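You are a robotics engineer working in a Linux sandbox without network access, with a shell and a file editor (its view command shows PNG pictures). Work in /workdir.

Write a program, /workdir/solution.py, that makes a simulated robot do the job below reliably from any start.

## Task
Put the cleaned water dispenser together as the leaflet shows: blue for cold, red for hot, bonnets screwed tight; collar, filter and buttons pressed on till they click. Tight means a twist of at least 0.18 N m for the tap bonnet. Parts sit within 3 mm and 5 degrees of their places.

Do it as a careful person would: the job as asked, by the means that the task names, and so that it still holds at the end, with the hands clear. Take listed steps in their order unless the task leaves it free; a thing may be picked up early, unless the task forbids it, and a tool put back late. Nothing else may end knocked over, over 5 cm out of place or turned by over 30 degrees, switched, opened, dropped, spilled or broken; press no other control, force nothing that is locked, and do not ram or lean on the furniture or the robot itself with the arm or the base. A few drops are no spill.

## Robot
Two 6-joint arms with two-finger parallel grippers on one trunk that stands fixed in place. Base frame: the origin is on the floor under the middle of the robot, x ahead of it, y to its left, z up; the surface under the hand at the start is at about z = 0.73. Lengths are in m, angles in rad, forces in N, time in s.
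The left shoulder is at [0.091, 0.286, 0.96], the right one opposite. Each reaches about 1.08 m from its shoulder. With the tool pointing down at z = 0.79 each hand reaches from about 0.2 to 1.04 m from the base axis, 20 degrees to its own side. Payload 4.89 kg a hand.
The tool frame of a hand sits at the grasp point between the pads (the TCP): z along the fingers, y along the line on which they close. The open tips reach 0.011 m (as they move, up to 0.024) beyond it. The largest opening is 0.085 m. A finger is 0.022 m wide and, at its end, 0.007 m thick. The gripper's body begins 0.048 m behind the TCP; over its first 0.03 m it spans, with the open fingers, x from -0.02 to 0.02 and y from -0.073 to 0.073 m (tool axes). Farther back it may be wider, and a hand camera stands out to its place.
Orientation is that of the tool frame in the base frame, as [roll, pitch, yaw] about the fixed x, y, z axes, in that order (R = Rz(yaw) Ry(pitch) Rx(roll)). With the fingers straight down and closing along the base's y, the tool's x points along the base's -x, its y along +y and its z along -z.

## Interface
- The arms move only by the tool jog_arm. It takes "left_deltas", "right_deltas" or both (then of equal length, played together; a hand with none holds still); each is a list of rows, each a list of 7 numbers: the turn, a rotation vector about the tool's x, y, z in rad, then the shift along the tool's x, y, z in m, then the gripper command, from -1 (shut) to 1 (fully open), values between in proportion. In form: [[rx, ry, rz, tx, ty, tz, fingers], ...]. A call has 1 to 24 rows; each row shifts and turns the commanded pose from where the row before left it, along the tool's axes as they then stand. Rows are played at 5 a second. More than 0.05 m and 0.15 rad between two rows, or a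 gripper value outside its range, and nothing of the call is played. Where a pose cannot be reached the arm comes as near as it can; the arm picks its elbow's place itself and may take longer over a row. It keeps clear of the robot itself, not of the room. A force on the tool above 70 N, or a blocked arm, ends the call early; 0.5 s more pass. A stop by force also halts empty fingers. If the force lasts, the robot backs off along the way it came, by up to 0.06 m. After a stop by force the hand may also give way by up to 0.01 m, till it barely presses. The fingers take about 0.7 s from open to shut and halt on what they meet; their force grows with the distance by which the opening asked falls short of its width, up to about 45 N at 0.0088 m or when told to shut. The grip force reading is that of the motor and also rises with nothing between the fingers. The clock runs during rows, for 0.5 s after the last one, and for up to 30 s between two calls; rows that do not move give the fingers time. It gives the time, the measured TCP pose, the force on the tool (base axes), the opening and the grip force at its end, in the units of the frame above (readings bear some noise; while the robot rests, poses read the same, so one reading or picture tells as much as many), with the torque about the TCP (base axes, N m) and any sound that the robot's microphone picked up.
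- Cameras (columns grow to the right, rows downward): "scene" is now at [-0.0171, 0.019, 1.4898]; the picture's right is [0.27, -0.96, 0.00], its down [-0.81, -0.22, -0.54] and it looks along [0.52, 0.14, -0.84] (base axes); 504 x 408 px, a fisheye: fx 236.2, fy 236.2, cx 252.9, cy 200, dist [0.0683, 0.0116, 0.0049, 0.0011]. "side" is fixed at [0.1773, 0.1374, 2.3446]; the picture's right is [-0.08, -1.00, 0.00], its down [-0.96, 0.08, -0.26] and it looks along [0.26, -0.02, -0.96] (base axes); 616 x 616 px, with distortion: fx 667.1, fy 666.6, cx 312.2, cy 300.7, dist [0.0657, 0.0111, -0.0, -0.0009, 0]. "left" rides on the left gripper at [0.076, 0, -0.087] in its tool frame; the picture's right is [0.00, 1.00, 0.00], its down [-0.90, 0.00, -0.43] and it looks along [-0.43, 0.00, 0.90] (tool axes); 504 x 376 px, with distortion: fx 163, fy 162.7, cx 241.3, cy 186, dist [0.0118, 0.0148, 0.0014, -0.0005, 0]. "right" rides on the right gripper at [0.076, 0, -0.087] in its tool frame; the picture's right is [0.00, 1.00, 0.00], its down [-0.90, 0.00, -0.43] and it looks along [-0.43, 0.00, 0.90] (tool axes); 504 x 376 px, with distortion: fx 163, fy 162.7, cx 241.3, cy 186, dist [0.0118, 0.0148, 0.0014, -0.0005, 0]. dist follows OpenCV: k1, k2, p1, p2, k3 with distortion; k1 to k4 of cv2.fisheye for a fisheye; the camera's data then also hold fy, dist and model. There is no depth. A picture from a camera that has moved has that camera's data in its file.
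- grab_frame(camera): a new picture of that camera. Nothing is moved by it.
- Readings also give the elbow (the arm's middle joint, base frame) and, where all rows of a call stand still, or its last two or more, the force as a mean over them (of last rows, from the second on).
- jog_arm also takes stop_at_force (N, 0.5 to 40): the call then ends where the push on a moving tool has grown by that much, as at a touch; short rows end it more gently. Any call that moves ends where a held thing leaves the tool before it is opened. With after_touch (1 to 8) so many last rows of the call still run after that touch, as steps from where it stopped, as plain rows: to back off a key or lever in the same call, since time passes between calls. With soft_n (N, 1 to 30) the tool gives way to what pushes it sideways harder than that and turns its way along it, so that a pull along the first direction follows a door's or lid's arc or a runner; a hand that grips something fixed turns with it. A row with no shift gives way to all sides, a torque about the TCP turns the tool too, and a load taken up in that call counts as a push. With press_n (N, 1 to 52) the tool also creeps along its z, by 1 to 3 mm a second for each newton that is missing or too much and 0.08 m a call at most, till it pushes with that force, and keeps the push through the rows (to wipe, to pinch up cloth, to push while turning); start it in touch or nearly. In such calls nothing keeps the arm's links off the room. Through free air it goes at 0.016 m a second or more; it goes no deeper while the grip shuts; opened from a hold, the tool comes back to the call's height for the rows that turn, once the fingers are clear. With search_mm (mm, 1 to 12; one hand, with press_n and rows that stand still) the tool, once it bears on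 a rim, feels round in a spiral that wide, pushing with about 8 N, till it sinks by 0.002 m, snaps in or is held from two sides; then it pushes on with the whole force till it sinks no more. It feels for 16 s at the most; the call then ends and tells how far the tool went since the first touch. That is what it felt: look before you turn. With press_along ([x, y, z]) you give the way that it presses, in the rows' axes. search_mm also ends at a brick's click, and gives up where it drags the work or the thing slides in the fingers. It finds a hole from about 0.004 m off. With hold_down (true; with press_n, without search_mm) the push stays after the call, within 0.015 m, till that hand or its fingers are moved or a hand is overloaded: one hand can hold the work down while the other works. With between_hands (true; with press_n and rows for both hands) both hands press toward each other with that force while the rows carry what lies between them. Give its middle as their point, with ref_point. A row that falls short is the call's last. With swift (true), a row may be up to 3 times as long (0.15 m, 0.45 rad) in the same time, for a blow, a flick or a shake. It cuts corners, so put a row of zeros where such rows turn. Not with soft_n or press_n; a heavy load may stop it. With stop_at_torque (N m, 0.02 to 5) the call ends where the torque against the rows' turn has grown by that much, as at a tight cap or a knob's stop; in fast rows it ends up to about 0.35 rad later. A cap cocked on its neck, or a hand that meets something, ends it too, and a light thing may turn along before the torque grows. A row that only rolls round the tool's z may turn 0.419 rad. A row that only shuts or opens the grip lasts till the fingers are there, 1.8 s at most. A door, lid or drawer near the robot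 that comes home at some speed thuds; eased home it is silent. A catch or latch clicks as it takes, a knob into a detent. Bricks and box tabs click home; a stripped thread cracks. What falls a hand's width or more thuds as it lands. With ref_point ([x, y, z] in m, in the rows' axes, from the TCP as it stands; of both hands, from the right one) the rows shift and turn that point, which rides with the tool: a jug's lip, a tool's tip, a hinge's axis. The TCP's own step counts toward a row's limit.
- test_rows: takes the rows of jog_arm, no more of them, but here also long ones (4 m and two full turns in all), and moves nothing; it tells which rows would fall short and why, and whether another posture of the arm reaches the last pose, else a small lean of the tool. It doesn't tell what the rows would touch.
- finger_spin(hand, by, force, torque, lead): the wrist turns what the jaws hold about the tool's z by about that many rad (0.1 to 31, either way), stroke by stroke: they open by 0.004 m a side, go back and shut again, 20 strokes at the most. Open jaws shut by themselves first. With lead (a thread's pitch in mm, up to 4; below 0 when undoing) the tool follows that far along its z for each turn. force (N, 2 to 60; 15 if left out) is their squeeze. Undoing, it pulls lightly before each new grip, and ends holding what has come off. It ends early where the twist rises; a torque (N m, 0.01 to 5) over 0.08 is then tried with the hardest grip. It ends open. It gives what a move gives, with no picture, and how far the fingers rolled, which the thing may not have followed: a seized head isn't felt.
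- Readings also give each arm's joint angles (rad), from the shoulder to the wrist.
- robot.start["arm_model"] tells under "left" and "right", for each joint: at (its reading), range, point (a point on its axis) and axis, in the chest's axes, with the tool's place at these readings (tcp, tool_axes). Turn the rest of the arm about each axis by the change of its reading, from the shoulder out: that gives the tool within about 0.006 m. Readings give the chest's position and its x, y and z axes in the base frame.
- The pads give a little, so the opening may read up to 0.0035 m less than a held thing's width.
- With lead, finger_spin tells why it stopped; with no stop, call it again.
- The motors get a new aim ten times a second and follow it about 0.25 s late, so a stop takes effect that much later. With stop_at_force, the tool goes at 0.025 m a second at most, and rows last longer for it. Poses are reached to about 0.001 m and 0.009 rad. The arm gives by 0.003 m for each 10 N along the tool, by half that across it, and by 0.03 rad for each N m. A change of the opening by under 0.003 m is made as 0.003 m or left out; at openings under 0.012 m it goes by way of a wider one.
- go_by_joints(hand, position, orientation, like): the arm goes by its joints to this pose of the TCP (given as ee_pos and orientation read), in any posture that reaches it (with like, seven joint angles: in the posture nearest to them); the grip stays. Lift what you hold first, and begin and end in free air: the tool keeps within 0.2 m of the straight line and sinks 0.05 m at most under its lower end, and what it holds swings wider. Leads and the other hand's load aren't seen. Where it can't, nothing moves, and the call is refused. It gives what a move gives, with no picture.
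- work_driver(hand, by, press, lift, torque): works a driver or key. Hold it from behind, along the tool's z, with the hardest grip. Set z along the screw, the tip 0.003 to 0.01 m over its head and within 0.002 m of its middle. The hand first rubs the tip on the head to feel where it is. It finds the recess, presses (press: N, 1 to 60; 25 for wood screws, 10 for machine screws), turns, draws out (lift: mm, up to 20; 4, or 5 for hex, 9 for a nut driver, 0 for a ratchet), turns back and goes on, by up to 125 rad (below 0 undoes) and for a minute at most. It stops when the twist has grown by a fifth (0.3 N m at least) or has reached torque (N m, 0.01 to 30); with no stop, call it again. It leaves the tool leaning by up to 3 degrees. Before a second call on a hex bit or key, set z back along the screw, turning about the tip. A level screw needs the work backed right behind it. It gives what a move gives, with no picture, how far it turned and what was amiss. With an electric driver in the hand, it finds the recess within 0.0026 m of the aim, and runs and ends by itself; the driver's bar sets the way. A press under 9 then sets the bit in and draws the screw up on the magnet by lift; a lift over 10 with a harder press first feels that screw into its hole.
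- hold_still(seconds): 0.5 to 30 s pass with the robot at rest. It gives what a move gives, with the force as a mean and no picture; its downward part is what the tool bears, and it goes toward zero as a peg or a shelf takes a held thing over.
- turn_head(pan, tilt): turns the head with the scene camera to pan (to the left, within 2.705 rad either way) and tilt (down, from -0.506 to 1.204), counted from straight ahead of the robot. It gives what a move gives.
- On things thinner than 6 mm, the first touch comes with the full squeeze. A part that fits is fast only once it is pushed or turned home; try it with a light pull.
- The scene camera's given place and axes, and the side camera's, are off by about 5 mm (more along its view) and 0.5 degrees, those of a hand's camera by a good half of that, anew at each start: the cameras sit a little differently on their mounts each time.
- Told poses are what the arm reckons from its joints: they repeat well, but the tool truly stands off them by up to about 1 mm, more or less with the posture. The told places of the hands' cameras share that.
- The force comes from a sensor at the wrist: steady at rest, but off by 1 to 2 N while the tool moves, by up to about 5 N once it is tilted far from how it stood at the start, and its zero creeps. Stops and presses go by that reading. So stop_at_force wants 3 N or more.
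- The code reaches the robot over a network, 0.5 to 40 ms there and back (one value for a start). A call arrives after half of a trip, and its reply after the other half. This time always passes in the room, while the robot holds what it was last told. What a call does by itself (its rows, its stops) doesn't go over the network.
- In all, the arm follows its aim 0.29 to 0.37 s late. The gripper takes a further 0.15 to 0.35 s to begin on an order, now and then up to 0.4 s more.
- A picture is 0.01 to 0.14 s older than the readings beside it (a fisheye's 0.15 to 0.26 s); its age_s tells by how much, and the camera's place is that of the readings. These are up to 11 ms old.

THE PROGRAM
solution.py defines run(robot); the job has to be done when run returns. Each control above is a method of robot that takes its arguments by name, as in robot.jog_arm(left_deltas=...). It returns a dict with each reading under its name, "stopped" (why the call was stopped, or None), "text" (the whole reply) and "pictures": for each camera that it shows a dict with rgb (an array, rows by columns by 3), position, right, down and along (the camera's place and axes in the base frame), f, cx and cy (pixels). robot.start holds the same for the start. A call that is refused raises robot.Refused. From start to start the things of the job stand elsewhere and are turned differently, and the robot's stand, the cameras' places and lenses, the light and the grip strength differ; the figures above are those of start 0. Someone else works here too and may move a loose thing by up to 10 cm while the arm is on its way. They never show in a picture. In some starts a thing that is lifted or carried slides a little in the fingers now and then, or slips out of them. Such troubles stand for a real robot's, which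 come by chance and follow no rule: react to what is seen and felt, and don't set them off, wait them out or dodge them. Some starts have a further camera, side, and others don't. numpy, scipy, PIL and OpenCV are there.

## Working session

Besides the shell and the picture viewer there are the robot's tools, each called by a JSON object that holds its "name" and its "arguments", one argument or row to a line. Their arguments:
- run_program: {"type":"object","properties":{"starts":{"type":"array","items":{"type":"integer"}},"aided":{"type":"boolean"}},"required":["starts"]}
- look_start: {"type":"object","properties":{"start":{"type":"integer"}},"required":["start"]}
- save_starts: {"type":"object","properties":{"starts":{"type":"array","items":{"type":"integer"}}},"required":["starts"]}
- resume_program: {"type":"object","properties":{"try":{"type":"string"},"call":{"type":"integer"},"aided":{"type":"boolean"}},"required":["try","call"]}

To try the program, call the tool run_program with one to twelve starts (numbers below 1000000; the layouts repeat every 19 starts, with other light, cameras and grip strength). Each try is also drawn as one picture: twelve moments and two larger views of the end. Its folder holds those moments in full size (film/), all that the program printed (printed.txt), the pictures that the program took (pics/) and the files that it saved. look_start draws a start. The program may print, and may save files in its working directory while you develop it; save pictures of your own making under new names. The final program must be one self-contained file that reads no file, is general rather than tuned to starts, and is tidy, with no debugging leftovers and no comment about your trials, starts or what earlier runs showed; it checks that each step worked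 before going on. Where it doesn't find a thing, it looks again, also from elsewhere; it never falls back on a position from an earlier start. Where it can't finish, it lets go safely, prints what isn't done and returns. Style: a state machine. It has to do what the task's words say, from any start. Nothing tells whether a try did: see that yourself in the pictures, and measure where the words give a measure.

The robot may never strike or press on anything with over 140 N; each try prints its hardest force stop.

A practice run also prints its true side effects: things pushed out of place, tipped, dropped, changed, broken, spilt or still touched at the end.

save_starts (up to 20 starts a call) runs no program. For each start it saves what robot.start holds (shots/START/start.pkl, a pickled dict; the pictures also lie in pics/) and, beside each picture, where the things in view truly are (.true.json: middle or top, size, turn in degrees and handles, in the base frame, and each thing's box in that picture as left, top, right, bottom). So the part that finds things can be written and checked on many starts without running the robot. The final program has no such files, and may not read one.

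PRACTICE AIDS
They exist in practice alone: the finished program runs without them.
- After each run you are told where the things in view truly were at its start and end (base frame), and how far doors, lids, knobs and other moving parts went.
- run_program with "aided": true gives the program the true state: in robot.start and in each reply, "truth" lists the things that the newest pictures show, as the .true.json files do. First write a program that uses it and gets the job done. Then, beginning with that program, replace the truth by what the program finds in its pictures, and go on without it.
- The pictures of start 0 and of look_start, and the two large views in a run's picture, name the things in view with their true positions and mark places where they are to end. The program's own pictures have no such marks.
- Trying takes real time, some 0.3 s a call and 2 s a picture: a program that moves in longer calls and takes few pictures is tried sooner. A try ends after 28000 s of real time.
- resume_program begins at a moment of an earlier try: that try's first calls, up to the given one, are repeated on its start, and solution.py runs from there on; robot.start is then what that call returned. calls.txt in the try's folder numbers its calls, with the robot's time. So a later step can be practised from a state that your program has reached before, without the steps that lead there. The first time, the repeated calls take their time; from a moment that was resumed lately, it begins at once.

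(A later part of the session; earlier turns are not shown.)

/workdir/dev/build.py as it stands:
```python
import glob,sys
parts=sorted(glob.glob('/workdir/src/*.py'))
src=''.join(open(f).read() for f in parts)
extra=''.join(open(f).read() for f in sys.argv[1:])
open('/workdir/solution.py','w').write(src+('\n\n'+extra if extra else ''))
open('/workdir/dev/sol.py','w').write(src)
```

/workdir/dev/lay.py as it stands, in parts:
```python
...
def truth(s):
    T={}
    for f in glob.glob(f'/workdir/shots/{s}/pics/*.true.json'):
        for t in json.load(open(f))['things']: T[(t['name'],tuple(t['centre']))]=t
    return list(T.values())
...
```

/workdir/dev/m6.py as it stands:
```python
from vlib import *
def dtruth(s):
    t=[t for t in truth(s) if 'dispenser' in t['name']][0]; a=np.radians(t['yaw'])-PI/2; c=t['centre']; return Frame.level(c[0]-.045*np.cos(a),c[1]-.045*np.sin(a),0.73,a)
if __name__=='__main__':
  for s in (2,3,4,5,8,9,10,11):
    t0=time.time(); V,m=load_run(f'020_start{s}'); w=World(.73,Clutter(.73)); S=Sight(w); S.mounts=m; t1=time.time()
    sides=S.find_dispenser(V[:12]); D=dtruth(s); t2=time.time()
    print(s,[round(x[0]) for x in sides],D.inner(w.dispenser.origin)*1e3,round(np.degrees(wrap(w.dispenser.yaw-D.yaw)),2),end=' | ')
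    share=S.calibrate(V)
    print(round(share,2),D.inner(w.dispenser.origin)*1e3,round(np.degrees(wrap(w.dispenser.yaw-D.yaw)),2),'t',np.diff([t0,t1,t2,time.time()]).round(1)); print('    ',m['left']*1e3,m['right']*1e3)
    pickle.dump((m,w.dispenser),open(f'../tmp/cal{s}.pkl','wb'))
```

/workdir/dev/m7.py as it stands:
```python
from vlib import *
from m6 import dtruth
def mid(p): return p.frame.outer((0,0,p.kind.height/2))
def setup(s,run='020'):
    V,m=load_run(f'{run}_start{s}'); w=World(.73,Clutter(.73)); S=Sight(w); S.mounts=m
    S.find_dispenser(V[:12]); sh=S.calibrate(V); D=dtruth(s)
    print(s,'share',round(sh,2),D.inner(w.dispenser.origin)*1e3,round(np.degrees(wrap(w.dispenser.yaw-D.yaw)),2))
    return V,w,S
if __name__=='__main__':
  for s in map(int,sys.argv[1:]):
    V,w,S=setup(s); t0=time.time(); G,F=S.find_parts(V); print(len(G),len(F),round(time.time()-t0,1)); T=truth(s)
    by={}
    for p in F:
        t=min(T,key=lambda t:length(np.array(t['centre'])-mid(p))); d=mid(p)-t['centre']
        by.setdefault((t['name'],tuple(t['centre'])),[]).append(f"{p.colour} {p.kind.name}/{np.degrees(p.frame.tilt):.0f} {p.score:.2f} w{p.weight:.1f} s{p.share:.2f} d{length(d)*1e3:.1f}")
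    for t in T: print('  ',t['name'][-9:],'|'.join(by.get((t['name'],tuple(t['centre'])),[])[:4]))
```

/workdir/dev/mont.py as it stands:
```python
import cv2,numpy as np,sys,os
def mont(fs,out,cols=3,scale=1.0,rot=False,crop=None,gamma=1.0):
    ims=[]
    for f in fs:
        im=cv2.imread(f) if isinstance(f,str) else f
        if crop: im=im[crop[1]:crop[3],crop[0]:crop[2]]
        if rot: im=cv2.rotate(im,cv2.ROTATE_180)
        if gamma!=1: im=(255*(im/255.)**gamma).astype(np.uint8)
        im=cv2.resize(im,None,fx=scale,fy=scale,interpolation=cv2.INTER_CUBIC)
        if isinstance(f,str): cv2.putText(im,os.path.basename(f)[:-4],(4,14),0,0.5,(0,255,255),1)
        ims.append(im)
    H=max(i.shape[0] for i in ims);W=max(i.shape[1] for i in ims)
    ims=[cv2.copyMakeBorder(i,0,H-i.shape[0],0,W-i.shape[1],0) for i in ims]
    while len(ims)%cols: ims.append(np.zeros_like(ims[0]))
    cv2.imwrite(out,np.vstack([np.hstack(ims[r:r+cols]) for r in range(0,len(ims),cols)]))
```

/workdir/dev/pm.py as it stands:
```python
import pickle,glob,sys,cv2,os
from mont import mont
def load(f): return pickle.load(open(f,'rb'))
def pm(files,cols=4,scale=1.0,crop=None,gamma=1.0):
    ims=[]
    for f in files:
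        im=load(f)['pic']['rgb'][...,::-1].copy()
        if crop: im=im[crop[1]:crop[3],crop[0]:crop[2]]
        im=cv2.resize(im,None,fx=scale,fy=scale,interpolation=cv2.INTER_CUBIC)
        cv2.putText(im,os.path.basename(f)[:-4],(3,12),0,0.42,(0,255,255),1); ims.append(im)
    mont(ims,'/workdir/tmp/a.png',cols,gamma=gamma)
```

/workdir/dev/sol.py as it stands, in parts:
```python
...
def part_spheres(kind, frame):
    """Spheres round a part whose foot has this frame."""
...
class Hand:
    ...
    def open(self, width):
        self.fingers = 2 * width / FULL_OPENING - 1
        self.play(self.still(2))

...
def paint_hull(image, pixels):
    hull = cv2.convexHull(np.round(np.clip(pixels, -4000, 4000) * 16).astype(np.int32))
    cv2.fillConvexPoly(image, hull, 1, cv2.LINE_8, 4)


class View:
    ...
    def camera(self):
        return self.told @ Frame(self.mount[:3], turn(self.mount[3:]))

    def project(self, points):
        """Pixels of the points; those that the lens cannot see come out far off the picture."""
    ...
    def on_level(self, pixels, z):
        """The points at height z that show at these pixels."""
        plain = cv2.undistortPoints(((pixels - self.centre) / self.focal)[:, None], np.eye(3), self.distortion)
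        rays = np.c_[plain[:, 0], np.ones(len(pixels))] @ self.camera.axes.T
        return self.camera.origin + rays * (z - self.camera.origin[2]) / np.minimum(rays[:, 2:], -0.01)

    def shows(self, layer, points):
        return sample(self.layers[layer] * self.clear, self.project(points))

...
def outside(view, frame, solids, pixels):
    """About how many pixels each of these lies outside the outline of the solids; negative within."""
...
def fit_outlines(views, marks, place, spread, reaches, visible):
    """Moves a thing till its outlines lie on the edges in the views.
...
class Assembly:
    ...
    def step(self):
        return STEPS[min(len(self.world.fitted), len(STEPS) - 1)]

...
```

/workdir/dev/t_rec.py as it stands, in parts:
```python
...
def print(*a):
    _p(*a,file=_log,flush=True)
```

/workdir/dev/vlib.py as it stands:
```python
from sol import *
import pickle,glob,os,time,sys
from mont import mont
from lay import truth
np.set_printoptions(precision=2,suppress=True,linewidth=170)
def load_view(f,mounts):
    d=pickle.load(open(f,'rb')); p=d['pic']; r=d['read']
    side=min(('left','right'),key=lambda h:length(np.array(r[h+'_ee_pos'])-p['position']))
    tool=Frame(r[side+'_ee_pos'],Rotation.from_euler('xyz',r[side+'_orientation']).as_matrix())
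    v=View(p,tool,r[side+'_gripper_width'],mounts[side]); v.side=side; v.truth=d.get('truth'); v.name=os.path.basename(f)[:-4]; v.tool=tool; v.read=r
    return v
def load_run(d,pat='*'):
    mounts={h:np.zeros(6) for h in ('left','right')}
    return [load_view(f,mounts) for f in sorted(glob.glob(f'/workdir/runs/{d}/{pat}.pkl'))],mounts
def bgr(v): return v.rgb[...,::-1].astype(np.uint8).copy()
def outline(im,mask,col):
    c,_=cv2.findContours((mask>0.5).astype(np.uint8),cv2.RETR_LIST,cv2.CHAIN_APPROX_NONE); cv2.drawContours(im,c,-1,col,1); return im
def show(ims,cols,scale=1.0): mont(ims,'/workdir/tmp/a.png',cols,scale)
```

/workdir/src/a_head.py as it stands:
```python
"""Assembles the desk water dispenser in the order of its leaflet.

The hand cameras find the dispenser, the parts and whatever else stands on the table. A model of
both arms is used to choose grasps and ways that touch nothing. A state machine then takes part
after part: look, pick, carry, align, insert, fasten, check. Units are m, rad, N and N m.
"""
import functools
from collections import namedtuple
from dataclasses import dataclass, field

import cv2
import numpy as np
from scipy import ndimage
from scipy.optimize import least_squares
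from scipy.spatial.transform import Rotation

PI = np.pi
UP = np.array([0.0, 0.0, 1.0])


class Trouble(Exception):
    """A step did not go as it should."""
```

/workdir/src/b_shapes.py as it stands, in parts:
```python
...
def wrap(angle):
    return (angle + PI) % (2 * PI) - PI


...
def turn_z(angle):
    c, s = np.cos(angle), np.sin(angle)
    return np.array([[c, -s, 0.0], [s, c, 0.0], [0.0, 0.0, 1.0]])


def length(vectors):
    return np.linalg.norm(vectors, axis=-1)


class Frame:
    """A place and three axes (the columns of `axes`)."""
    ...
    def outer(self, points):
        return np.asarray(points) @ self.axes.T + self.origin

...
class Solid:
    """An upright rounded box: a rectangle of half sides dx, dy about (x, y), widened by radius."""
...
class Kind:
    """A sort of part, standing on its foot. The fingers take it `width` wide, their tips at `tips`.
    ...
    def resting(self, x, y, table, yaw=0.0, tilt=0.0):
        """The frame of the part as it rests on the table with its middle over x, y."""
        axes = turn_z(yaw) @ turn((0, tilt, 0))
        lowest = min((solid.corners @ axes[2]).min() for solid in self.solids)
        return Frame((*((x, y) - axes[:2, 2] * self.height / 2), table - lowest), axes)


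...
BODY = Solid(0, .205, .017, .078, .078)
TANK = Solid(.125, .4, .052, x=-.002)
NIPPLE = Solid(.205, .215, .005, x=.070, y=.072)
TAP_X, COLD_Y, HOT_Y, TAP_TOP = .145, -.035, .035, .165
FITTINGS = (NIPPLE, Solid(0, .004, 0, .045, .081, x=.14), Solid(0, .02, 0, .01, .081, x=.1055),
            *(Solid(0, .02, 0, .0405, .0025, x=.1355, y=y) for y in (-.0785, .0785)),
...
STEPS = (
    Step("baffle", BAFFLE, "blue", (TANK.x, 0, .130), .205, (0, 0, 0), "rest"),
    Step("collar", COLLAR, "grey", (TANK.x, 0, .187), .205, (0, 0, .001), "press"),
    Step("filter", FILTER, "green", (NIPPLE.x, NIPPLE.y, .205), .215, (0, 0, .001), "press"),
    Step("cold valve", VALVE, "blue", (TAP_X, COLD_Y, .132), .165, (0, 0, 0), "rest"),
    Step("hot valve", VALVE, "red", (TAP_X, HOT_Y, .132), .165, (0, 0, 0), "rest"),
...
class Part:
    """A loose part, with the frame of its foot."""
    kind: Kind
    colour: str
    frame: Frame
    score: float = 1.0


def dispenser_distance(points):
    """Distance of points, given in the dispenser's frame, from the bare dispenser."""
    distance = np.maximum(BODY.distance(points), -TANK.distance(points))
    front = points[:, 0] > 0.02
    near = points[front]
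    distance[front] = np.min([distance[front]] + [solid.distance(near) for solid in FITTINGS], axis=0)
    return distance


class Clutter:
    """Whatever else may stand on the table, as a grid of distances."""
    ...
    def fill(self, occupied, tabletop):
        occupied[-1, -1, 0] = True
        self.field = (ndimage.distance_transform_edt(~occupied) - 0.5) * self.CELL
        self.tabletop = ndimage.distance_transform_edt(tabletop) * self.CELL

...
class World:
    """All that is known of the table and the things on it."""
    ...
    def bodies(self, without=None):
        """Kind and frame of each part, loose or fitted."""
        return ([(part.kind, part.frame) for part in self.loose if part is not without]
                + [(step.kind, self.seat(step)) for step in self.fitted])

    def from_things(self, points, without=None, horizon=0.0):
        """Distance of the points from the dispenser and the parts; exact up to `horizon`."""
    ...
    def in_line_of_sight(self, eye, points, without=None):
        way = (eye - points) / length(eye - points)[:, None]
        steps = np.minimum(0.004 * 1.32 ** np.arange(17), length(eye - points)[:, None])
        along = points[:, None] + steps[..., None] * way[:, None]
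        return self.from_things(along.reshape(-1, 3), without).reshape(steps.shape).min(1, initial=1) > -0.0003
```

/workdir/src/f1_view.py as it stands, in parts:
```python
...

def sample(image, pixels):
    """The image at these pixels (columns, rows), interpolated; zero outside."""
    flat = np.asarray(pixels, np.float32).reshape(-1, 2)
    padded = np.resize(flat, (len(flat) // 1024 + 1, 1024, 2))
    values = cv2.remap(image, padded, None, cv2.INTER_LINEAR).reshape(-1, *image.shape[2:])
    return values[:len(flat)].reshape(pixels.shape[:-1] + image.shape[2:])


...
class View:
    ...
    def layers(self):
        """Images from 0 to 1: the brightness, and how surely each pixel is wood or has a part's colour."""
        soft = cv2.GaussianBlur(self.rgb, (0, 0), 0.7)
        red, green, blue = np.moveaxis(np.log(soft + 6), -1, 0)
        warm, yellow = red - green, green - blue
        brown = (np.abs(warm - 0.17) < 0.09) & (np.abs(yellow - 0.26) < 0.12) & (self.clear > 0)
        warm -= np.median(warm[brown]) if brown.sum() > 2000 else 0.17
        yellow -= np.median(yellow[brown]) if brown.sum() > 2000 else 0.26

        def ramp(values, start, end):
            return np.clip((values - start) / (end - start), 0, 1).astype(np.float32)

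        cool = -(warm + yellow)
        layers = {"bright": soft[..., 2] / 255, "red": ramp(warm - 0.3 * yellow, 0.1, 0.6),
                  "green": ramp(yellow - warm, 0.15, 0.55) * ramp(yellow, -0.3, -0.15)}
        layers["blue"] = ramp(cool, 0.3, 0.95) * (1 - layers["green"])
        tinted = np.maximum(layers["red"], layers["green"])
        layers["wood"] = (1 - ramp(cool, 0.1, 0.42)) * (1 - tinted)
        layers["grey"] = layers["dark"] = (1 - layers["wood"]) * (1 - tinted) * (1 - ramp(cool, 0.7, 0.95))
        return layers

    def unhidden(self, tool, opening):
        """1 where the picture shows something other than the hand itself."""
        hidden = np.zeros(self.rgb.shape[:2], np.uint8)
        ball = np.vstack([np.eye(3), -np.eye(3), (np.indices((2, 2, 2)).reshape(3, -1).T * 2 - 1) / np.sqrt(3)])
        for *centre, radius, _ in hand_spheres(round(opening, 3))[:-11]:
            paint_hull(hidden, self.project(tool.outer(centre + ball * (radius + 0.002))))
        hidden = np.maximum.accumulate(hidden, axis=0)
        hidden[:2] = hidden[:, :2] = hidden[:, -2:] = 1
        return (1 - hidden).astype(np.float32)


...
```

View /workdir/tmp/a.png

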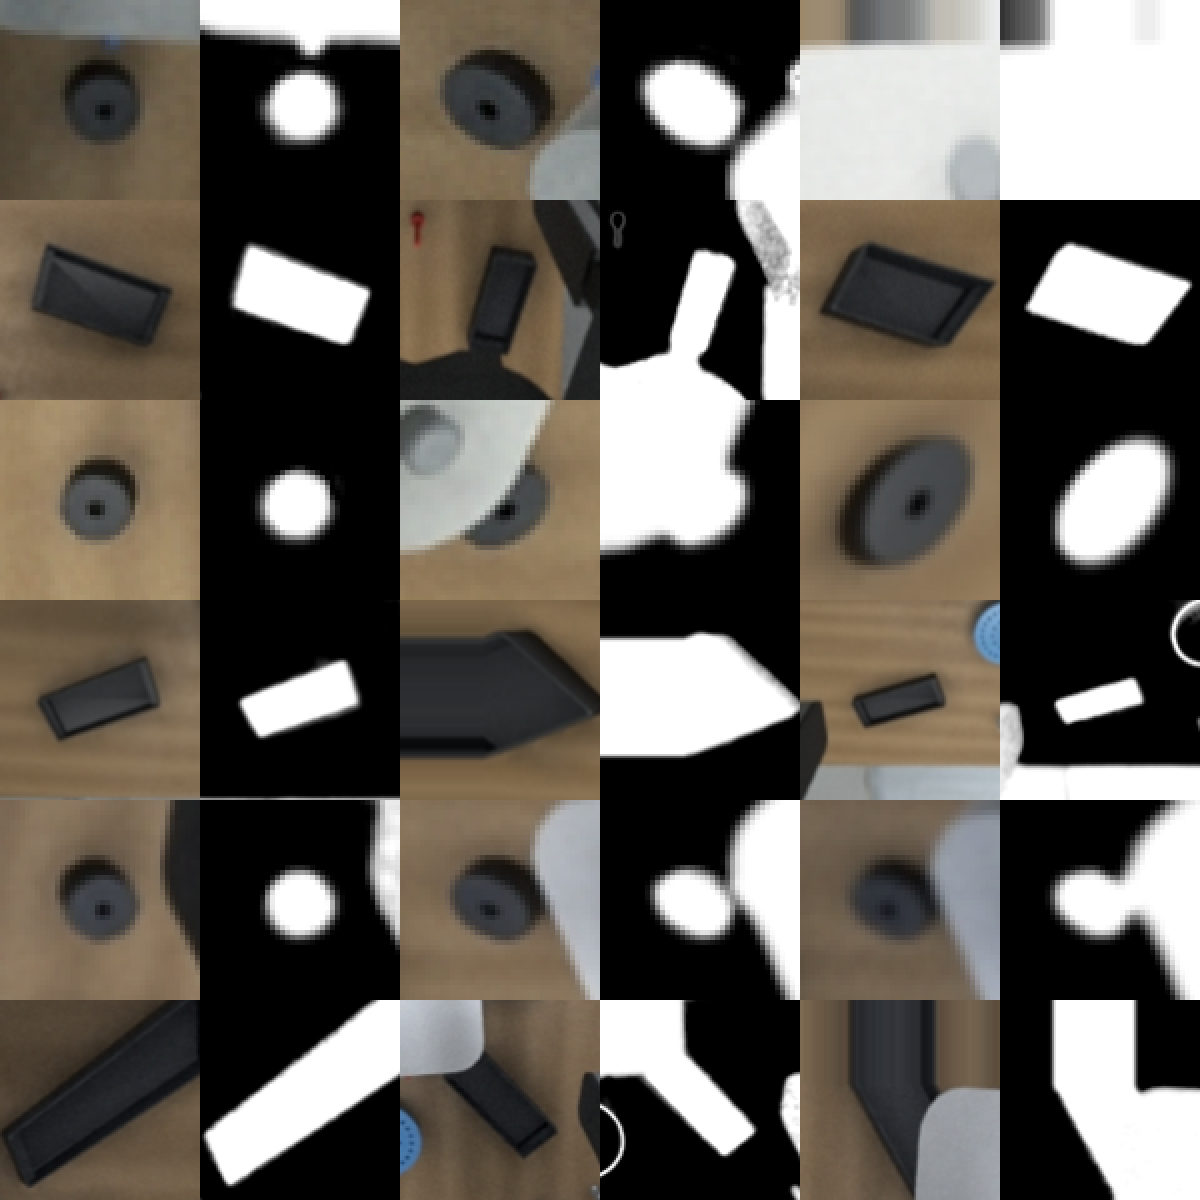

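```bash
cd /workdir; python - <<'E'
s=open('src/f1_view.py').read()
old=s[s.index('        soft = cv2.GaussianBlur'):s.index('    def unhidden')]
new='''        soft = cv2.GaussianBlur(self.rgb, (0, 0), 0.7)
        red, green, blue = np.moveaxis(np.log(soft + 6), -1, 0)
        tones = np.stack([red - green, green - blue, red], -1)
        brown = np.all(np.abs(tones - WOOD) < (0.09, 0.12, 1.0), -1) & (self.clear > 0)
        warm, yellow, light = np.moveaxis(tones - (np.median(tones[brown], 0) if brown.sum() > 2000 else WOOD), -1, 0)

        def ramp(values, start, end):
            return np.clip((values - start) / (end - start), 0, 1).astype(np.float32)

        cool = -(warm + yellow)
        layers = {"bright": soft[..., 2] / 255, "red": ramp(warm - 0.3 * yellow, 0.1, 0.6),
                  "green": ramp(yellow - warm, 0.15, 0.55) * ramp(yellow, -0.3, -0.15)}
        layers["blue"] = ramp(cool, 0.3, 0.95) * (1 - layers["green"])
        plain = 1 - np.maximum(layers["red"], layers["green"])
        layers["wood"] = plain * ramp(cool, 0.42, 0.1) * ramp(light, -0.95, -0.45)
        layers["grey"] = (1 - layers["wood"]) * plain * ramp(cool, 0.95, 0.7)
        layers["dark"] = layers["grey"] * ramp(light, -0.1, -0.35)
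        return layers

'''
s=s.replace(old,new)
s=s.replace('''def sample(image''','''WOOD = (0.17, 0.26, 4.85)  # about the logarithms of its red over green, its green over blue, and its red


def sample(image''',1)
open('src/f1_view.py','w').write(s)
E
python dev/build.py; cd dev; python m7.py 8 3 10 | grep -v -e button -e valve -e filter -e baffle
```

```text
8 share 0.83 [0.12 0.77 0.  ] -0.01
621 144 13.5
   ap spring grey spring/0 0.65 w15.3 s0.85 d0.3|grey spring/90 0.52 w14.5 s0.53 d6.8|grey spring/90 0.52 w14.5 s0.53 d6.8|grey spring/90 0.40 w12.2 s0.29 d5.4
   drip pan dark pan/0 0.89 w5.5 s0.73 d0.6|dark pan/0 0.66 w2.7 s0.45 d17.3|grey grille/0 0.59 w0.9 s0.49 d4.2|grey collar/0 0.40 w2.9 s0.08 d29.2
   ip grille grey grille/0 0.92 w7.7 s0.93 d1.4|grey grille/0 0.73 w4.9 s0.60 d13.0|grey collar/0 0.32 w4.7 s0.10 d26.3
   le collar grey collar/0 0.86 w6.7 s0.75 d1.1|grey grille/0 0.46 w1.8 s0.12 d35.4|grey collar/0 0.43 w2.3 s0.09 d24.6|grey grille/0 0.42 w1.1 s0.11 d29.3
   ap bonnet dark bonnet/0 0.83 w10.4 s0.75 d0.2|dark bonnet/90 0.76 w8.4 s0.40 d9.4|dark bonnet/90 0.76 w8.4 s0.40 d9.4|dark bonnet/90 0.74 w8.2 s0.31 d8.5
   ap bonnet dark bonnet/0 0.83 w12.0 s0.92 d0.1|dark bonnet/90 0.76 w10.2 s0.52 d10.5|dark bonnet/90 0.76 w10.2 s0.52 d10.5|dark bonnet/90 0.74 w7.8 s0.45 d10.4
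   dispenser grey spring/0 0.62 w2.1 s0.91 d199.4|grey spring/90 0.47 w2.2 s0.48 d202.6|grey spring/90 0.47 w2.2 s0.48 d202.6|grey spring/90 0.31 w0.9 s0.39 d198.7
   leaflet grey grille/0 0.17 w1.0 s0.06 d241.0
3 share 0.86 [ 1.86 -0.13  0.  ] -0.04
504 147 10.8
   ap spring grey spring/0 0.54 w9.6 s0.87 d2.5|grey spring/90 0.45 w9.2 s0.58 d8.8|grey spring/90 0.45 w9.2 s0.58 d8.8|grey spring/90 0.32 w8.0 s0.49 d10.2
   ap spring grey spring/0 0.49 w9.7 s0.82 d2.2|grey spring/90 0.40 w9.1 s0.46 d5.6|grey spring/90 0.40 w9.1 s0.46 d5.6|grey spring/90 0.34 w9.2 s0.51 d7.5
   drip pan dark pan/0 0.89 w4.9 s0.85 d2.2|dark pan/0 0.89 w5.0 s0.84 d1.3|grey grille/0 0.68 w1.4 s0.42 d3.7|grey grille/0 0.64 w1.2 s0.43 d2.5
   ip grille grey grille/0 0.89 w8.2 s0.83 d1.2|grey grille/0 0.89 w8.2 s0.83 d1.1|grey grille/0 0.89 w8.2 s0.82 d1.0|grey grille/0 0.89 w8.2 s0.81 d0.8
   le collar grey collar/0 0.88 w5.3 s0.77 d2.0|grey collar/0 0.88 w5.5 s0.65 d2.9|grey collar/0 0.82 w4.4 s0.36 d7.2|grey collar/0 0.66 w2.4 s0.23 d13.3
   ap bonnet dark bonnet/0 0.79 w6.9 s0.73 d1.5|dark bonnet/90 0.76 w6.2 s0.39 d9.5|dark bonnet/90 0.76 w6.2 s0.39 d9.5|dark bonnet/90 0.74 w5.8 s0.43 d9.1
   ap bonnet dark bonnet/0 0.82 w5.4 s0.95 d1.7|dark bonnet/90 0.74 w4.2 s0.45 d8.2|dark bonnet/90 0.74 w4.2 s0.45 d8.2|dark bonnet/90 0.72 w3.7 s0.39 d8.1
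   leaflet 
   ace wipes 
   dispenser 
10 share 0.8 [ 0.74 -0.15  0.  ] 0.0
564 142 11.1
   ap spring grey spring/0 0.58 w3.5 s0.87 d1.7|grey spring/90 0.51 w3.9 s0.71 d5.7|grey spring/90 0.51 w3.9 s0.71 d5.7|grey spring/90 0.42 w3.4 s0.43 d5.5
   ap spring grey spring/0 0.58 w6.1 s0.84 d1.0|grey spring/90 0.45 w5.8 s0.56 d6.5|grey spring/90 0.45 w5.8 s0.56 d6.5|grey spring/90 0.39 w5.3 s0.46 d7.2
   drip pan dark pan/0 0.88 w8.5 s0.75 d1.2|dark pan/0 0.74 w6.1 s0.55 d12.1|dark pan/0 0.56 w5.2 s0.46 d35.7|grey grille/0 0.52 w0.8 s0.40 d6.3
   ip grille grey grille/0 0.91 w10.4 s0.88 d1.5|grey grille/0 0.62 w6.2 s0.51 d25.6|grey spring/90 0.38 w2.3 s0.28 d66.4|grey spring/90 0.38 w2.3 s0.28 d66.4
   le collar grey collar/0 0.85 w3.8 s0.71 d2.3|grey collar/0 0.85 w3.8 s0.73 d2.1|grey collar/0 0.84 w3.5 s0.78 d0.9|grey collar/0 0.74 w2.8 s0.34 d10.0
   ap bonnet dark bonnet/0 0.78 w9.1 s0.76 d0.4|dark bonnet/90 0.77 w8.6 s0.46 d9.2|dark bonnet/90 0.77 w8.6 s0.46 d9.2|dark bonnet/90 0.74 w6.6 s0.38 d9.2
   ap bonnet dark bonnet/0 0.80 w9.2 s0.91 d1.2|dark bonnet/0 0.79 w8.9 s0.64 d2.1|dark bonnet/90 0.74 w8.4 s0.53 d10.2|dark bonnet/90 0.74 w8.4 s0.53 d10.2
   dispenser 
   leaflet 
   ace wipes 
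```

```bash
cd /workdir/dev; python -c "
from pm import *
fs=sorted(glob.glob('../runs/019_start1/*done_*.pkl')+glob.glob('../runs/019_start1/*left_grille.pkl')+glob.glob('../runs/019_start1/*carried_pan.pkl')+glob.glob('../runs/019_start1/*carried_valve.pkl')[:1])
pm(fs,4,1.25,(90,60,400,310))
"
```

```text
(no output)
```

View /workdir/tmp/a.png

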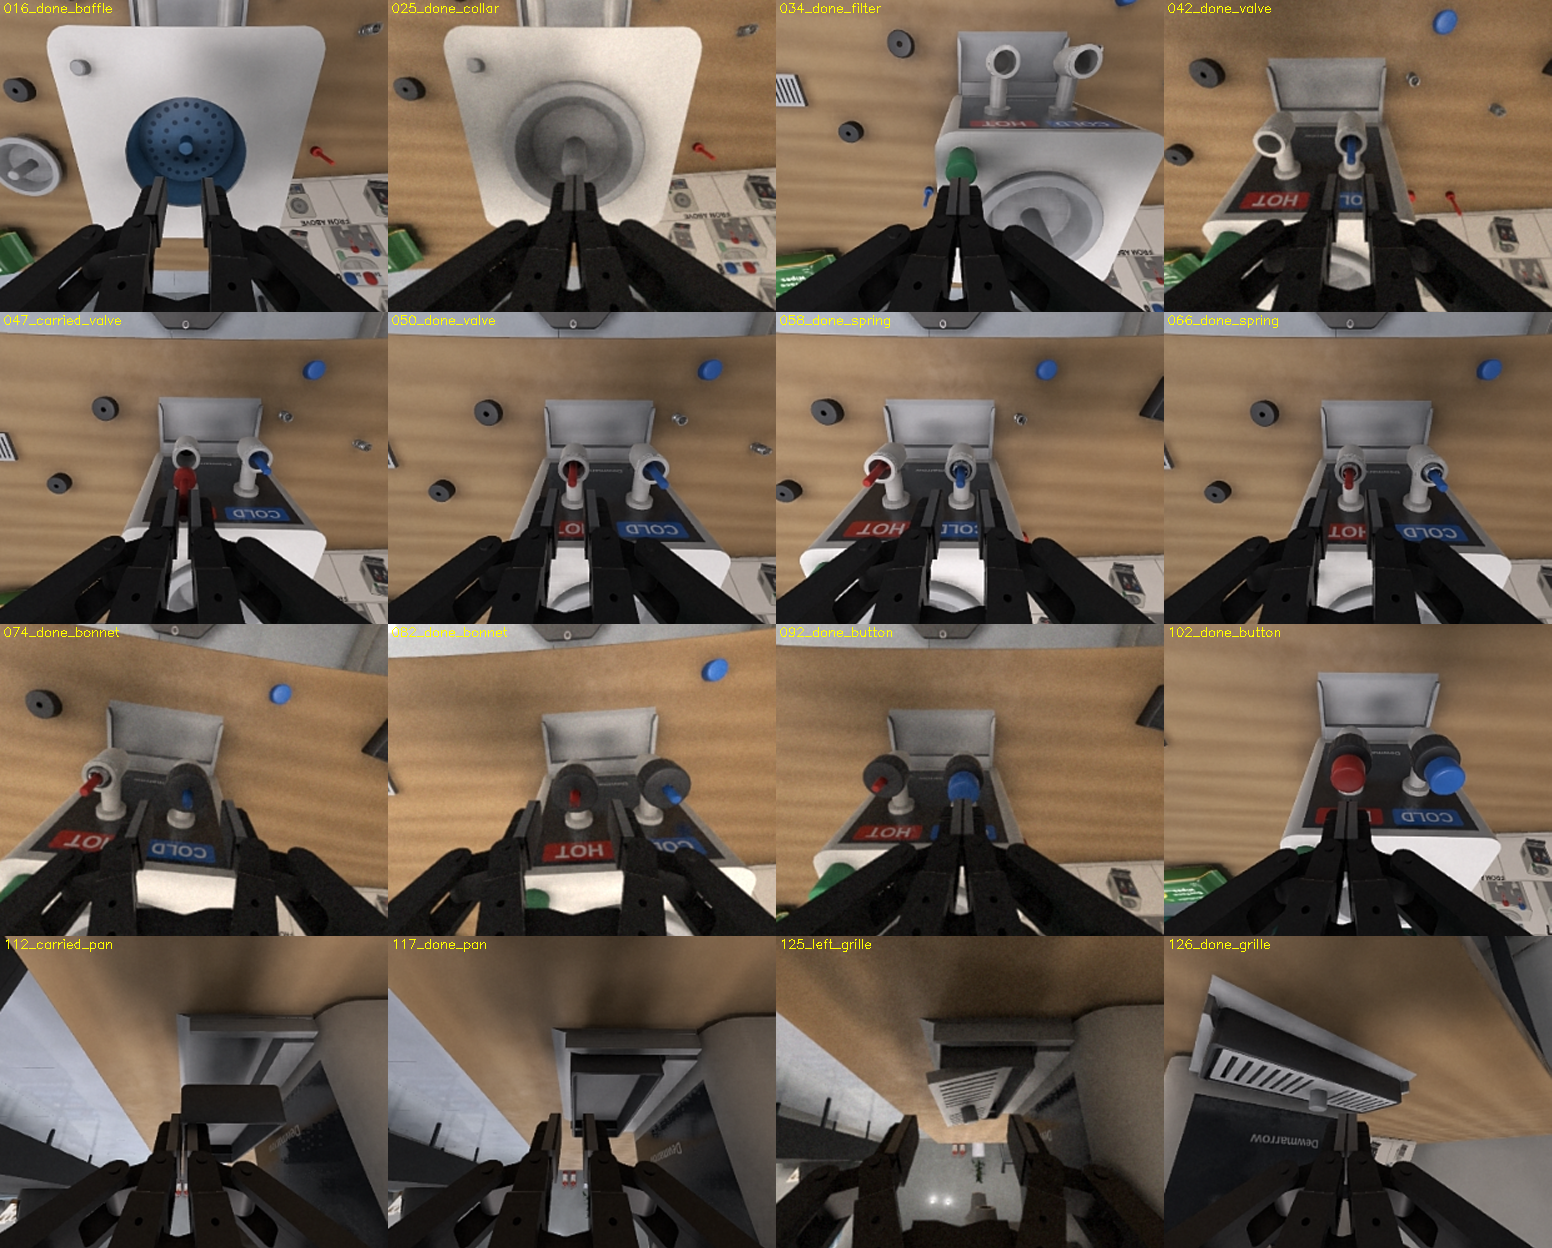

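```bash
cd /workdir; cp -r src tmp/src_v1; cat > src/f2_sight.py <<'E'


# ------------------------------------------------------------------------------------------------
# Finding the things
# ------------------------------------------------------------------------------------------------

def disc(z, radius, x=0.0, y=0.0):
    return Solid(z, z, radius, x=x, y=y)


DISPENSER_MARKS = [(Solid(BODY.z1, BODY.z1, BODY.radius, BODY.dx, BODY.dy), "bright", 1),
                   (disc(BODY.z1, TANK.radius, TANK.x), "bright", -1), (LEDGE, "bright", 1),
                   *((disc(TAP_TOP, radius, TAP_X, y), "bright", sign)
                     for y in (COLD_Y, HOT_Y) for radius, sign in ((.0133, 1), (.0096, -1)))]
LEAST_SCORE = 0.2


class Sight:
    """Keeps the world up to date from pictures of the hand cameras."""

    def __init__(self, world):
        self.world = world
        self.mounts = {"left": np.zeros(6), "right": np.zeros(6)}

    def find_dispenser(self, views):
        """Looks for the white top with its dark tank, and then for the side that has the taps."""
        world, cell = self.world, 0.005
        plane = np.moveaxis(np.mgrid[0.1:1.2:cell, -0.8:0.8:cell, 0:1], 0, -1)[:, :, 0] + (world.table + BODY.z1) * UP
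        level = (sum(view.shows("bright", plane) for view in views)
                 / np.maximum(sum(sample(view.clear, view.project(plane)) for view in views), 0.1))
        patch = np.moveaxis(np.mgrid[-24:25, -24:25, 0:1], 0, -1).reshape(-1, 3) * cell + 0.2 * UP
        matches = []
        for yaw in np.arange(30) * PI / 60:
            local = patch @ turn_z(yaw)
            top = (BODY.distance(local) < 0) & (TANK.distance(local) > 0)
            fit = cv2.matchTemplate(level, top.reshape(49, 49).astype(np.float32), cv2.TM_CCOEFF)
            row, column = np.unravel_index(fit.argmax(), fit.shape)
            matches.append((fit.max(), *plane[row + 24, column + 24, :2], yaw))
        _, x, y, yaw = max(matches)
        middles = [(solid.x, solid.y, (solid.z0 + solid.z1) / 2) for solid in FITTINGS]
        world.dispenser = min((Frame.level(x, y, world.table, yaw + quarter * PI / 2) for quarter in range(4)),
                              key=lambda frame: sum(view.shows("wood", frame.outer(middles)).sum() for view in views))

    def in_sight(self, view, frame, points, _):
        return self.world.in_line_of_sight(view.camera.origin, frame.outer(points))

    def calibrate(self, views):
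        """Fits the dispenser's place together with the way that the cameras sit on the hands."""
        start = self.world.dispenser

        def place(x):
            self.mounts["left"][:], self.mounts["right"][:] = x[3:9], x[9:]
            return start @ Frame.level(x[0], x[1], 0, x[2])

        spread = np.r_[0.01, 0.01, 0.05, np.tile((0.003, 0.003, 0.004, 0.005, 0.005, 0.005), 2)] / 3
        self.world.dispenser, _, share = fit_outlines(views, DISPENSER_MARKS, place, spread,
                                                      (10, 7, 5, 3, 2, 1.5, 1.5), self.in_sight)
        return share > 0.5

    def follow_dispenser(self, views, held=None):
        """Corrects the dispenser's place by a little; tells whether it is still there."""
        start = self.world.dispenser

        def in_sight(view, frame, points, solid):
            seen = self.in_sight(view, frame, points, solid)
            return seen if held is None else seen & (outside(view, held.frame, held.kind.solids, view.project(frame.outer(points))) > 4)

        frame, expected, share = fit_outlines(views, DISPENSER_MARKS, lambda x: start @ Frame.level(x[0], x[1], 0, x[2]),
                                              np.array([0.0003, 0.0003, 0.001]), (4, 2, 1.5), in_sight)
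        DEBUG("dispenser", start.inner(frame.origin) * 1e3, round(np.degrees(wrap(frame.yaw - start.yaw)), 2), expected, round(share, 2))
        if expected >= 40 and share > 0.4:
            self.world.dispenser = frame
        return expected < 40 or share > 0.25

    def beside_dispenser(self, view):
        """1 where the picture shows neither the hand nor the dispenser."""
        if "beside" not in view.layers:
            hidden = np.zeros(view.clear.shape, np.uint8)
            for solid in (BODY, *FITTINGS):
                corners = self.world.dispenser.outer(solid.corners)
                paint_hull(hidden, view.project(np.linspace(corners[:32], corners[32:], 4).reshape(-1, 3)))
            view.layers["beside"] = view.clear * (1 - cv2.dilate(hidden, np.ones((3, 3))))
        return view.layers["beside"]

    def contrast(self, views, part):
        """How much more of its colour there is within the part's outline than round it, and the weight of the views."""
        total = weights = 0.0
        for view in views:
            corners = view.project(part.frame.outer(np.vstack([solid.corners for solid in part.kind.solids])))
            pixels = np.linspace(corners.min(0) - 5, corners.max(0) + 5, 36)
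            pixels = np.stack(np.meshgrid(*pixels.T), -1).reshape(-1, 2)
            clear = sample(self.beside_dispenser(view), pixels) > 0.99
            if clear.mean() < 0.2:
                continue
            distance = outside(view, part.frame, part.kind.solids, pixels)
            inner, ring = clear & (distance < 0), clear & (distance > 1) & (distance < 4)
            if inner.any() and ring.any():
                colour = sample(view.layers[part.colour], pixels)
                weight = sample(view.layers["wood"], pixels[ring]).mean() ** 4 * (inner.sum() / np.sum(distance < 0)) ** 2
                weight *= (0.5 / length(view.camera.origin - part.middle)) ** 2
                total, weights = total + weight * (colour[inner].mean() - colour[ring].mean()), weights + weight
        return total / (weights + 0.05), weights

    def fit_part(self, views, part, reaches):
        """The part, shifted and turned on the table till its outline fits the views."""
        def place(x):
            return Frame.level(*(part.middle + (x[0], x[1], 0)), x[2]) @ Frame(part.frame.origin - part.middle, part.frame.axes)

        def in_sight(view, frame, points, solid):
            pixels = view.project(frame.outer(points))
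            others = [other for other in part.kind.solids if other is not solid]
            return (outside(view, frame, others, pixels) > 1) & (sample(self.beside_dispenser(view), pixels) > 0.99)

        marks = [(solid, part.colour, 1) for solid in part.kind.solids]
        spread = np.array([0.005, 0.005, 0.3 if part.has_heading else 1e-6])
        frame, _, share = fit_outlines(views, marks, place, spread, reaches, in_sight)
        part = Part(part.kind, part.colour, frame)
        part.score = share * self.contrast(views, part)[0]
        return part

    def follow(self, view, part):
        """Corrects the part's place; tells whether it is still about there."""
        found = self.fit_part([view], part, (8, 4, 2, 2))
        DEBUG("follow", part.kind.name, (found.middle - part.middle) * 1e3, round(found.score, 2), part=found)
        if found.score > LEAST_SCORE:
            part.frame = found.frame
        return found.score > LEAST_SCORE

    def gone(self, view, part):
        """Whether the view shows bare wood where the part should be."""
        core = part.frame.outer([(0, 0, (solid.z0 + solid.z1) / 2) for solid in part.kind.solids])
        ring = view.project(core)[:, None] + 2.0 * np.array([(0, 0), (1, 0), (-1, 0), (0, 1), (0, -1)])
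        near = length(view.camera.origin - part.middle) < 0.4
        return near and sample(view.layers["wood"] * view.clear, ring).min() > 0.9

    def spots(self, view, colour):
        """The pixels of each patch of this colour that has wood round it."""
        beside = self.beside_dispenser(view)
        labels, _ = ndimage.label(view.layers[colour] * beside > 0.4)
        for label, box in enumerate(ndimage.find_objects(labels), 1):
            box = tuple(slice(max(side.start - 4, 0), side.stop + 4) for side in box)
            if np.sum(labels[box] == label) >= 8:
                spot = ndimage.binary_fill_holes(labels[box] == label)
                ring = np.abs(ndimage.distance_transform_edt(~spot) - 2.75) < 1.25
                if np.sum((view.layers["wood"][box] * beside[box])[ring]) > 0.4 * ring.sum():
                    yield np.argwhere(spot)[::spot.sum() // 400 + 1, ::-1] + (box[1].start, box[0].start)

    def guesses(self, view, kind, colour, pixels):
        """Parts of this kind, upright or fallen over, that might account for a patch of colour."""
        table = self.world.table
        for tilt in np.radians([0, *(tilt for tilt in kind.tilts if tilt != 180)]):
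            middle = Part(kind, colour, kind.resting(0, 0, table, 0, tilt)).middle
            points = view.on_level(pixels, middle[2])[:, :2]
            sizes, ways = np.linalg.eigh(np.cov(points.T))
            if 0.6 < 4 * np.sqrt(sizes[1]) / max(2 * kind.radius, kind.height) < 2.2:
                yaw = np.arctan2(ways[1, 1], ways[0, 1]) + PI / 2 * kind.oblong
                spins = np.arange(1 if tilt == 0 else 4 if len(kind.solids) == 1 else 8) * PI / 4
                parts = [Part(kind, colour, kind.resting(*points.mean(0), table, yaw + spin, tilt)) for spin in spins]
                for part in parts:
                    part.score = self.contrast([view], part)[0]
                yield max(parts, key=lambda part: part.score)

    def find_parts(self, views):
        """Finds all the parts that are not yet fitted."""
        world = self.world
        wanted = [(step.kind, step.colour) for step in STEPS[len(world.fitted):]]
        guesses = [part for view in views for colour in {colour for _, colour in wanted} for pixels in self.spots(view, colour)
                   for kind in {kind for kind, its in wanted if its == colour} for part in self.guesses(view, kind, colour, pixels)]
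        tried, found = [], []
        for part in sorted(guesses, key=lambda part: -part.score):
            alike = [other for other in tried + found if (other.kind, other.colour) == (part.kind, part.colour)
                     and length(other.middle - part.middle) < 0.008 and other.frame.axes[:, 2] @ part.frame.axes[:, 2] > 0.8]
            if part.score > 0.3 and not alike:
                best = sorted(views, key=lambda view: -self.contrast([view], part)[1])[:6]
                tried.append(part)
                found.append(self.fit_part(best, part, (4, 3, 2)))
        world.loose = []
        for part in sorted(found, key=lambda part: -part.score):
            apart = world.from_things(part_spheres(part.kind, part.frame)[:, :3], horizon=0.01).min() > 0.002
            if part.score > LEAST_SCORE and apart and (part.kind, part.colour) in wanted:
                wanted.remove((part.kind, part.colour))
                world.loose.append(part)
        return found

    def find_clutter(self, views):
        """Space through which wood is seen is empty. What remains, and stands on the table, is clutter."""
        world, clutter = self.world, self.world.clutter
        taken = clutter.low.copy()
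        for view in views:
            wood = cv2.erode(view.layers["wood"] * view.clear, np.ones((3, 3)))
            taken[taken] = sample(wood, view.project(clutter.cells[taken])) < 0.7
        labels, _ = ndimage.label(ndimage.binary_opening(~taken[..., 0], iterations=2))
        if not labels.any():
            raise Trouble("the table is not in sight")
        bare = np.argwhere(labels == np.bincount(labels[labels > 0]).argmax())[:, ::-1]
        tabletop = np.zeros(labels.shape, np.uint8)
        paint_hull(tabletop, cv2.boxPoints(cv2.minAreaRect(bare.astype(np.float32))))
        taken &= ndimage.binary_dilation(tabletop)[..., None]
        taken[taken] = world.from_things(clutter.cells[taken], horizon=0.02) > 0.012
        taken[..., 0] = ndimage.binary_opening(taken[..., 0] & ndimage.binary_erosion(tabletop, iterations=2), np.ones((2, 2)))
        for level in range(1, taken.shape[2]):
            taken[..., level] &= ndimage.binary_dilation(taken[..., level - 1], np.ones((3, 3)))
        clutter.fill(taken, tabletop)
        across = clutter.cells[..., 0, 1][tabletop > 0]
        world.sides = (min(across.min(), -0.6), max(across.max(), 0.6))

    def unseen(self, views):
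        """Points of the largest patch of the table that the dispenser has hidden from all the views."""
        clutter = self.world.clutter
        hidden = clutter.field[..., 0] < 0
        for view in views:
            points = clutter.cells[..., 0, :][hidden]
            hidden[hidden] = (sample(self.beside_dispenser(view), view.project(points)) < 0.99)
        labels, _ = ndimage.label(hidden)
        return clutter.cells[..., 0, :][hidden & (labels == np.bincount(labels[hidden], minlength=1).argmax())]
E
python - <<'E'
s=open('src/b_shapes.py').read()
s=s.replace('''FITTINGS = (NIPPLE, Solid(0, .004, 0, .045, .081, x=.14), Solid''','''LEDGE = Solid(0, .004, 0, .045, .081, x=.14)
FITTINGS = (NIPPLE, LEDGE, Solid''')
s=s.replace('''    score: float = 1.0

''','''    score: float = 1.0

    @property
    def middle(self):
        return self.frame.outer((0, 0, self.kind.height / 2))

    @property
    def has_heading(self):
        """Whether it matters how the part is turned on the table."""
        return self.kind.oblong or np.sin(self.frame.tilt) > 0.1

''',1)
open('src/b_shapes.py','w').write(s)
open('src/a_head.py','a').write('''

def DEBUG(*a, **k):
    pass
''')
E
python dev/build.py; cd dev; cat > m7.py <<'E'
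from vlib import *
from m6 import dtruth
def setup(s,run='020'):
    V,m=load_run(f'{run}_start{s}'); w=World(.73,Clutter(.73)); S=Sight(w); S.mounts=m
    S.find_dispenser(V[:12]); sh=S.calibrate(V); D=dtruth(s)
    print(s,'share',sh,D.inner(w.dispenser.origin)*1e3,round(np.degrees(wrap(w.dispenser.yaw-D.yaw)),2))
    return V,w,S
def cmap(w,T=()):
    C=w.clutter; h=(C.field<0); top=np.where(h.any(2),h.shape[2]-np.argmax(h[...,::-1],2),0)
    im=cv2.applyColorMap((top*9).astype(np.uint8),cv2.COLORMAP_JET); im[top==0]=(40,40,40); im[(top==0)&(C.tabletop>0)]=(90,120,150)
    im=cv2.resize(im,None,fx=3,fy=3,interpolation=cv2.INTER_NEAREST)
    px=lambda p:np.round(((p[:,:2]-C.corner[:2])/.01*3+1)[:,::-1]).astype(np.int32)
    for k,f in w.bodies()+[(Kind('d',(BODY,LEDGE),0,0),w.dispenser)]:
        for so in k.solids: cv2.polylines(im,[cv2.convexHull(px(f.outer(so.corners)))],True,(255,255,255))
    for t in T:
        if t['name'][:4] in('leaf','pack'):
            cv2.polylines(im,[px(Frame.level(*t['centre'],np.radians(t['yaw'])).outer(np.array([[1,1,0],[1,-1,0],[-1,-1,0],[-1,1,0]])*t['size']/2))],True,(0,255,0))
    return im[::-1,::-1][30:].copy()
if __name__=='__main__':
  ims=[]
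  for s in map(int,sys.argv[1:]):
    V,w,S=setup(s); t0=time.time(); F=S.find_parts(V); t1=time.time(); S.find_clutter(V); u=S.unseen(V); print('  ',len(F),len(w.loose),round(t1-t0,1),round(time.time()-t1,1),'unseen',len(u),u.mean(0) if len(u) else '',w.sides); T=truth(s)
    out=[]
    for p in w.loose:
        t=min(T,key=lambda t:length(np.array(t['centre'])-p.middle)); d=p.middle-t['centre']
        rival=max([q.score for q in F if length(q.middle-p.middle)<.03 and (q.kind is not p.kind or abs(q.frame.tilt-p.frame.tilt)>.1)]+[0])
        out.append(f"{p.kind.name[:3]}{'' if p.frame.tilt<.1 else '/TILT'} {p.score:.2f}({rival:.2f}) d{length(d)*1e3:.1f}")
    print('  ',' '.join(out),'far',max([q.score for q in F if min(length(q.middle-p.middle)-p.kind.radius for p in w.loose)>.02]+[0]))
    ims.append(cmap(w,T))
  show(ims,3)
E
python m7.py 2 3 4 5 8 9 10 11
```

```text
2 share True [-0.02 -0.35  0.  ] -0.05
   116 13 5.7 1.2 unseen 0  (np.float64(-0.635), np.float64(0.6350000000000001))
   but 0.89(0.82) d0.7 gri 0.88(0.05) d0.6 col 0.86(0.00) d1.0 pan 0.85(0.20) d1.1 baf 0.83(0.34) d2.0 but 0.81(0.74) d0.1 bon 0.79(0.44) d1.3 bon 0.73(0.54) d1.9 spr 0.67(0.34) d1.5 spr 0.67(0.35) d1.1 fil 0.62(0.36) d0.9 val 0.59(0.29) d0.7 val 0.57(0.25) d0.3 far 0.24414548307521253
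3 share True [ 1.86 -0.14  0.  ] -0.03
   129 13 5.9 0.8 unseen 0  (np.float64(-0.695), 0.6)
   gri 0.86(0.05) d0.8 but 0.82(0.79) d2.1 but 0.80(0.75) d1.6 baf 0.79(0.49) d1.7 col 0.78(0.00) d2.1 fil 0.76(0.47) d2.9 bon 0.74(0.38) d2.0 pan 0.70(0.30) d1.5 bon 0.67(0.47) d1.7 spr 0.55(0.30) d2.7 val 0.47(0.22) d2.3 val 0.43(0.21) d2.1 spr 0.40(0.28) d1.5 far 0.23133917404576307
4 share True [-1.07 -0.53  0.  ] 0.01
   108 13 4.9 0.7 unseen 0  (-0.6, np.float64(0.735))
   gri 0.90(0.05) d1.2 baf 0.80(0.35) d2.6 but 0.78(0.61) d1.2 col 0.77(0.00) d2.3 fil 0.76(0.45) d1.5 pan 0.73(0.30) d3.1 but/TILT 0.69(0.68) d4.3 bon 0.67(0.48) d1.9 bon 0.65(0.40) d1.8 spr 0.57(0.24) d1.7 val 0.52(0.22) d1.5 val 0.41(0.19) d1.9 spr 0.39(0.19) d2.0 far 0.33255575507381696
5 share True [-1.17  0.43  0.  ] -0.06
   112 13 5.7 0.9 unseen 0  (np.float64(-0.735), 0.6)
   gri 0.91(0.06) d0.9 col 0.85(0.00) d1.5 but 0.82(0.77) d0.8 baf 0.80(0.43) d3.0 pan 0.77(0.31) d2.7 fil 0.77(0.45) d1.6 bon 0.77(0.39) d1.3 but/TILT 0.73(0.73) d4.6 bon 0.71(0.43) d0.7 val 0.60(0.30) d1.7 val 0.54(0.25) d1.1 spr 0.53(0.29) d1.2 spr 0.28(0.17) d1.6 far 0.290112527096227
8 share True [0.08 0.83 0.  ] 0.0
   108 13 5.9 1.0 unseen 0  (-0.6, np.float64(0.735))
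   col 0.90(0.00) d1.5 gri 0.87(0.03) d0.9 but 0.83(0.80) d0.5 baf 0.79(0.45) d1.9 but 0.76(0.70) d1.1 bon 0.70(0.59) d0.5 bon 0.69(0.53) d0.3 fil 0.68(0.58) d1.0 pan 0.67(0.26) d0.9 val 0.59(0.27) d1.6 spr 0.59(0.23) d199.5 val 0.57(0.22) d0.8 spr 0.57(0.31) d0.5 far 0.3035622770981463
9 share True [-0.12 -0.12  0.  ] -0.01
   127 13 6.6 1.0 unseen 0  (-0.6, np.float64(0.735))
   but 0.91(0.85) d0.6 gri 0.90(0.00) d1.3 col 0.89(0.00) d1.6 fil 0.88(0.48) d1.2 baf 0.86(0.47) d1.0 but 0.78(0.70) d0.8 bon 0.77(0.61) d1.6 pan 0.76(0.31) d1.5 bon 0.71(0.39) d0.7 val 0.61(0.30) d0.9 spr 0.59(0.30) d0.3 val 0.47(0.30) d0.3 spr 0.46(0.30) d0.7 far 0.3113991454758777
10 share True [ 0.8  -0.24  0.  ] -0.0
   117 13 5.9 1.0 unseen 0  (np.float64(-0.6849999999999999), 0.6)
   but 0.88(0.76) d0.9 but 0.83(0.69) d1.0 gri 0.82(0.06) d1.6 baf 0.82(0.38) d2.7 col 0.75(0.11) d1.3 pan 0.72(0.31) d1.4 fil 0.70(0.48) d0.7 val 0.58(0.24) d1.5 bon 0.57(0.48) d0.4 spr 0.52(0.30) d1.0 bon 0.52(0.48) d0.9 spr 0.50(0.36) d1.6 val 0.48(0.24) d1.1 far 0.25676790700137697
11 share True [-0.68  0.03  0.  ] 0.01
   121 13 6.1 1.0 unseen 4 [0.83 0.12 0.73] (-0.6, np.float64(0.735))
   gri 0.90(0.04) d0.8 col 0.89(0.05) d0.8 baf 0.81(0.38) d2.9 but 0.81(0.66) d1.0 fil 0.78(0.53) d1.0 bon 0.74(0.50) d1.0 but 0.71(0.69) d0.7 bon 0.69(0.52) d1.2 val 0.64(0.27) d0.1 pan 0.62(0.26) d1.0 spr 0.60(0.42) d1.9 val 0.51(0.28) d1.6 spr 0.41(0.32) d0.5 far 0.1635653810323744
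```

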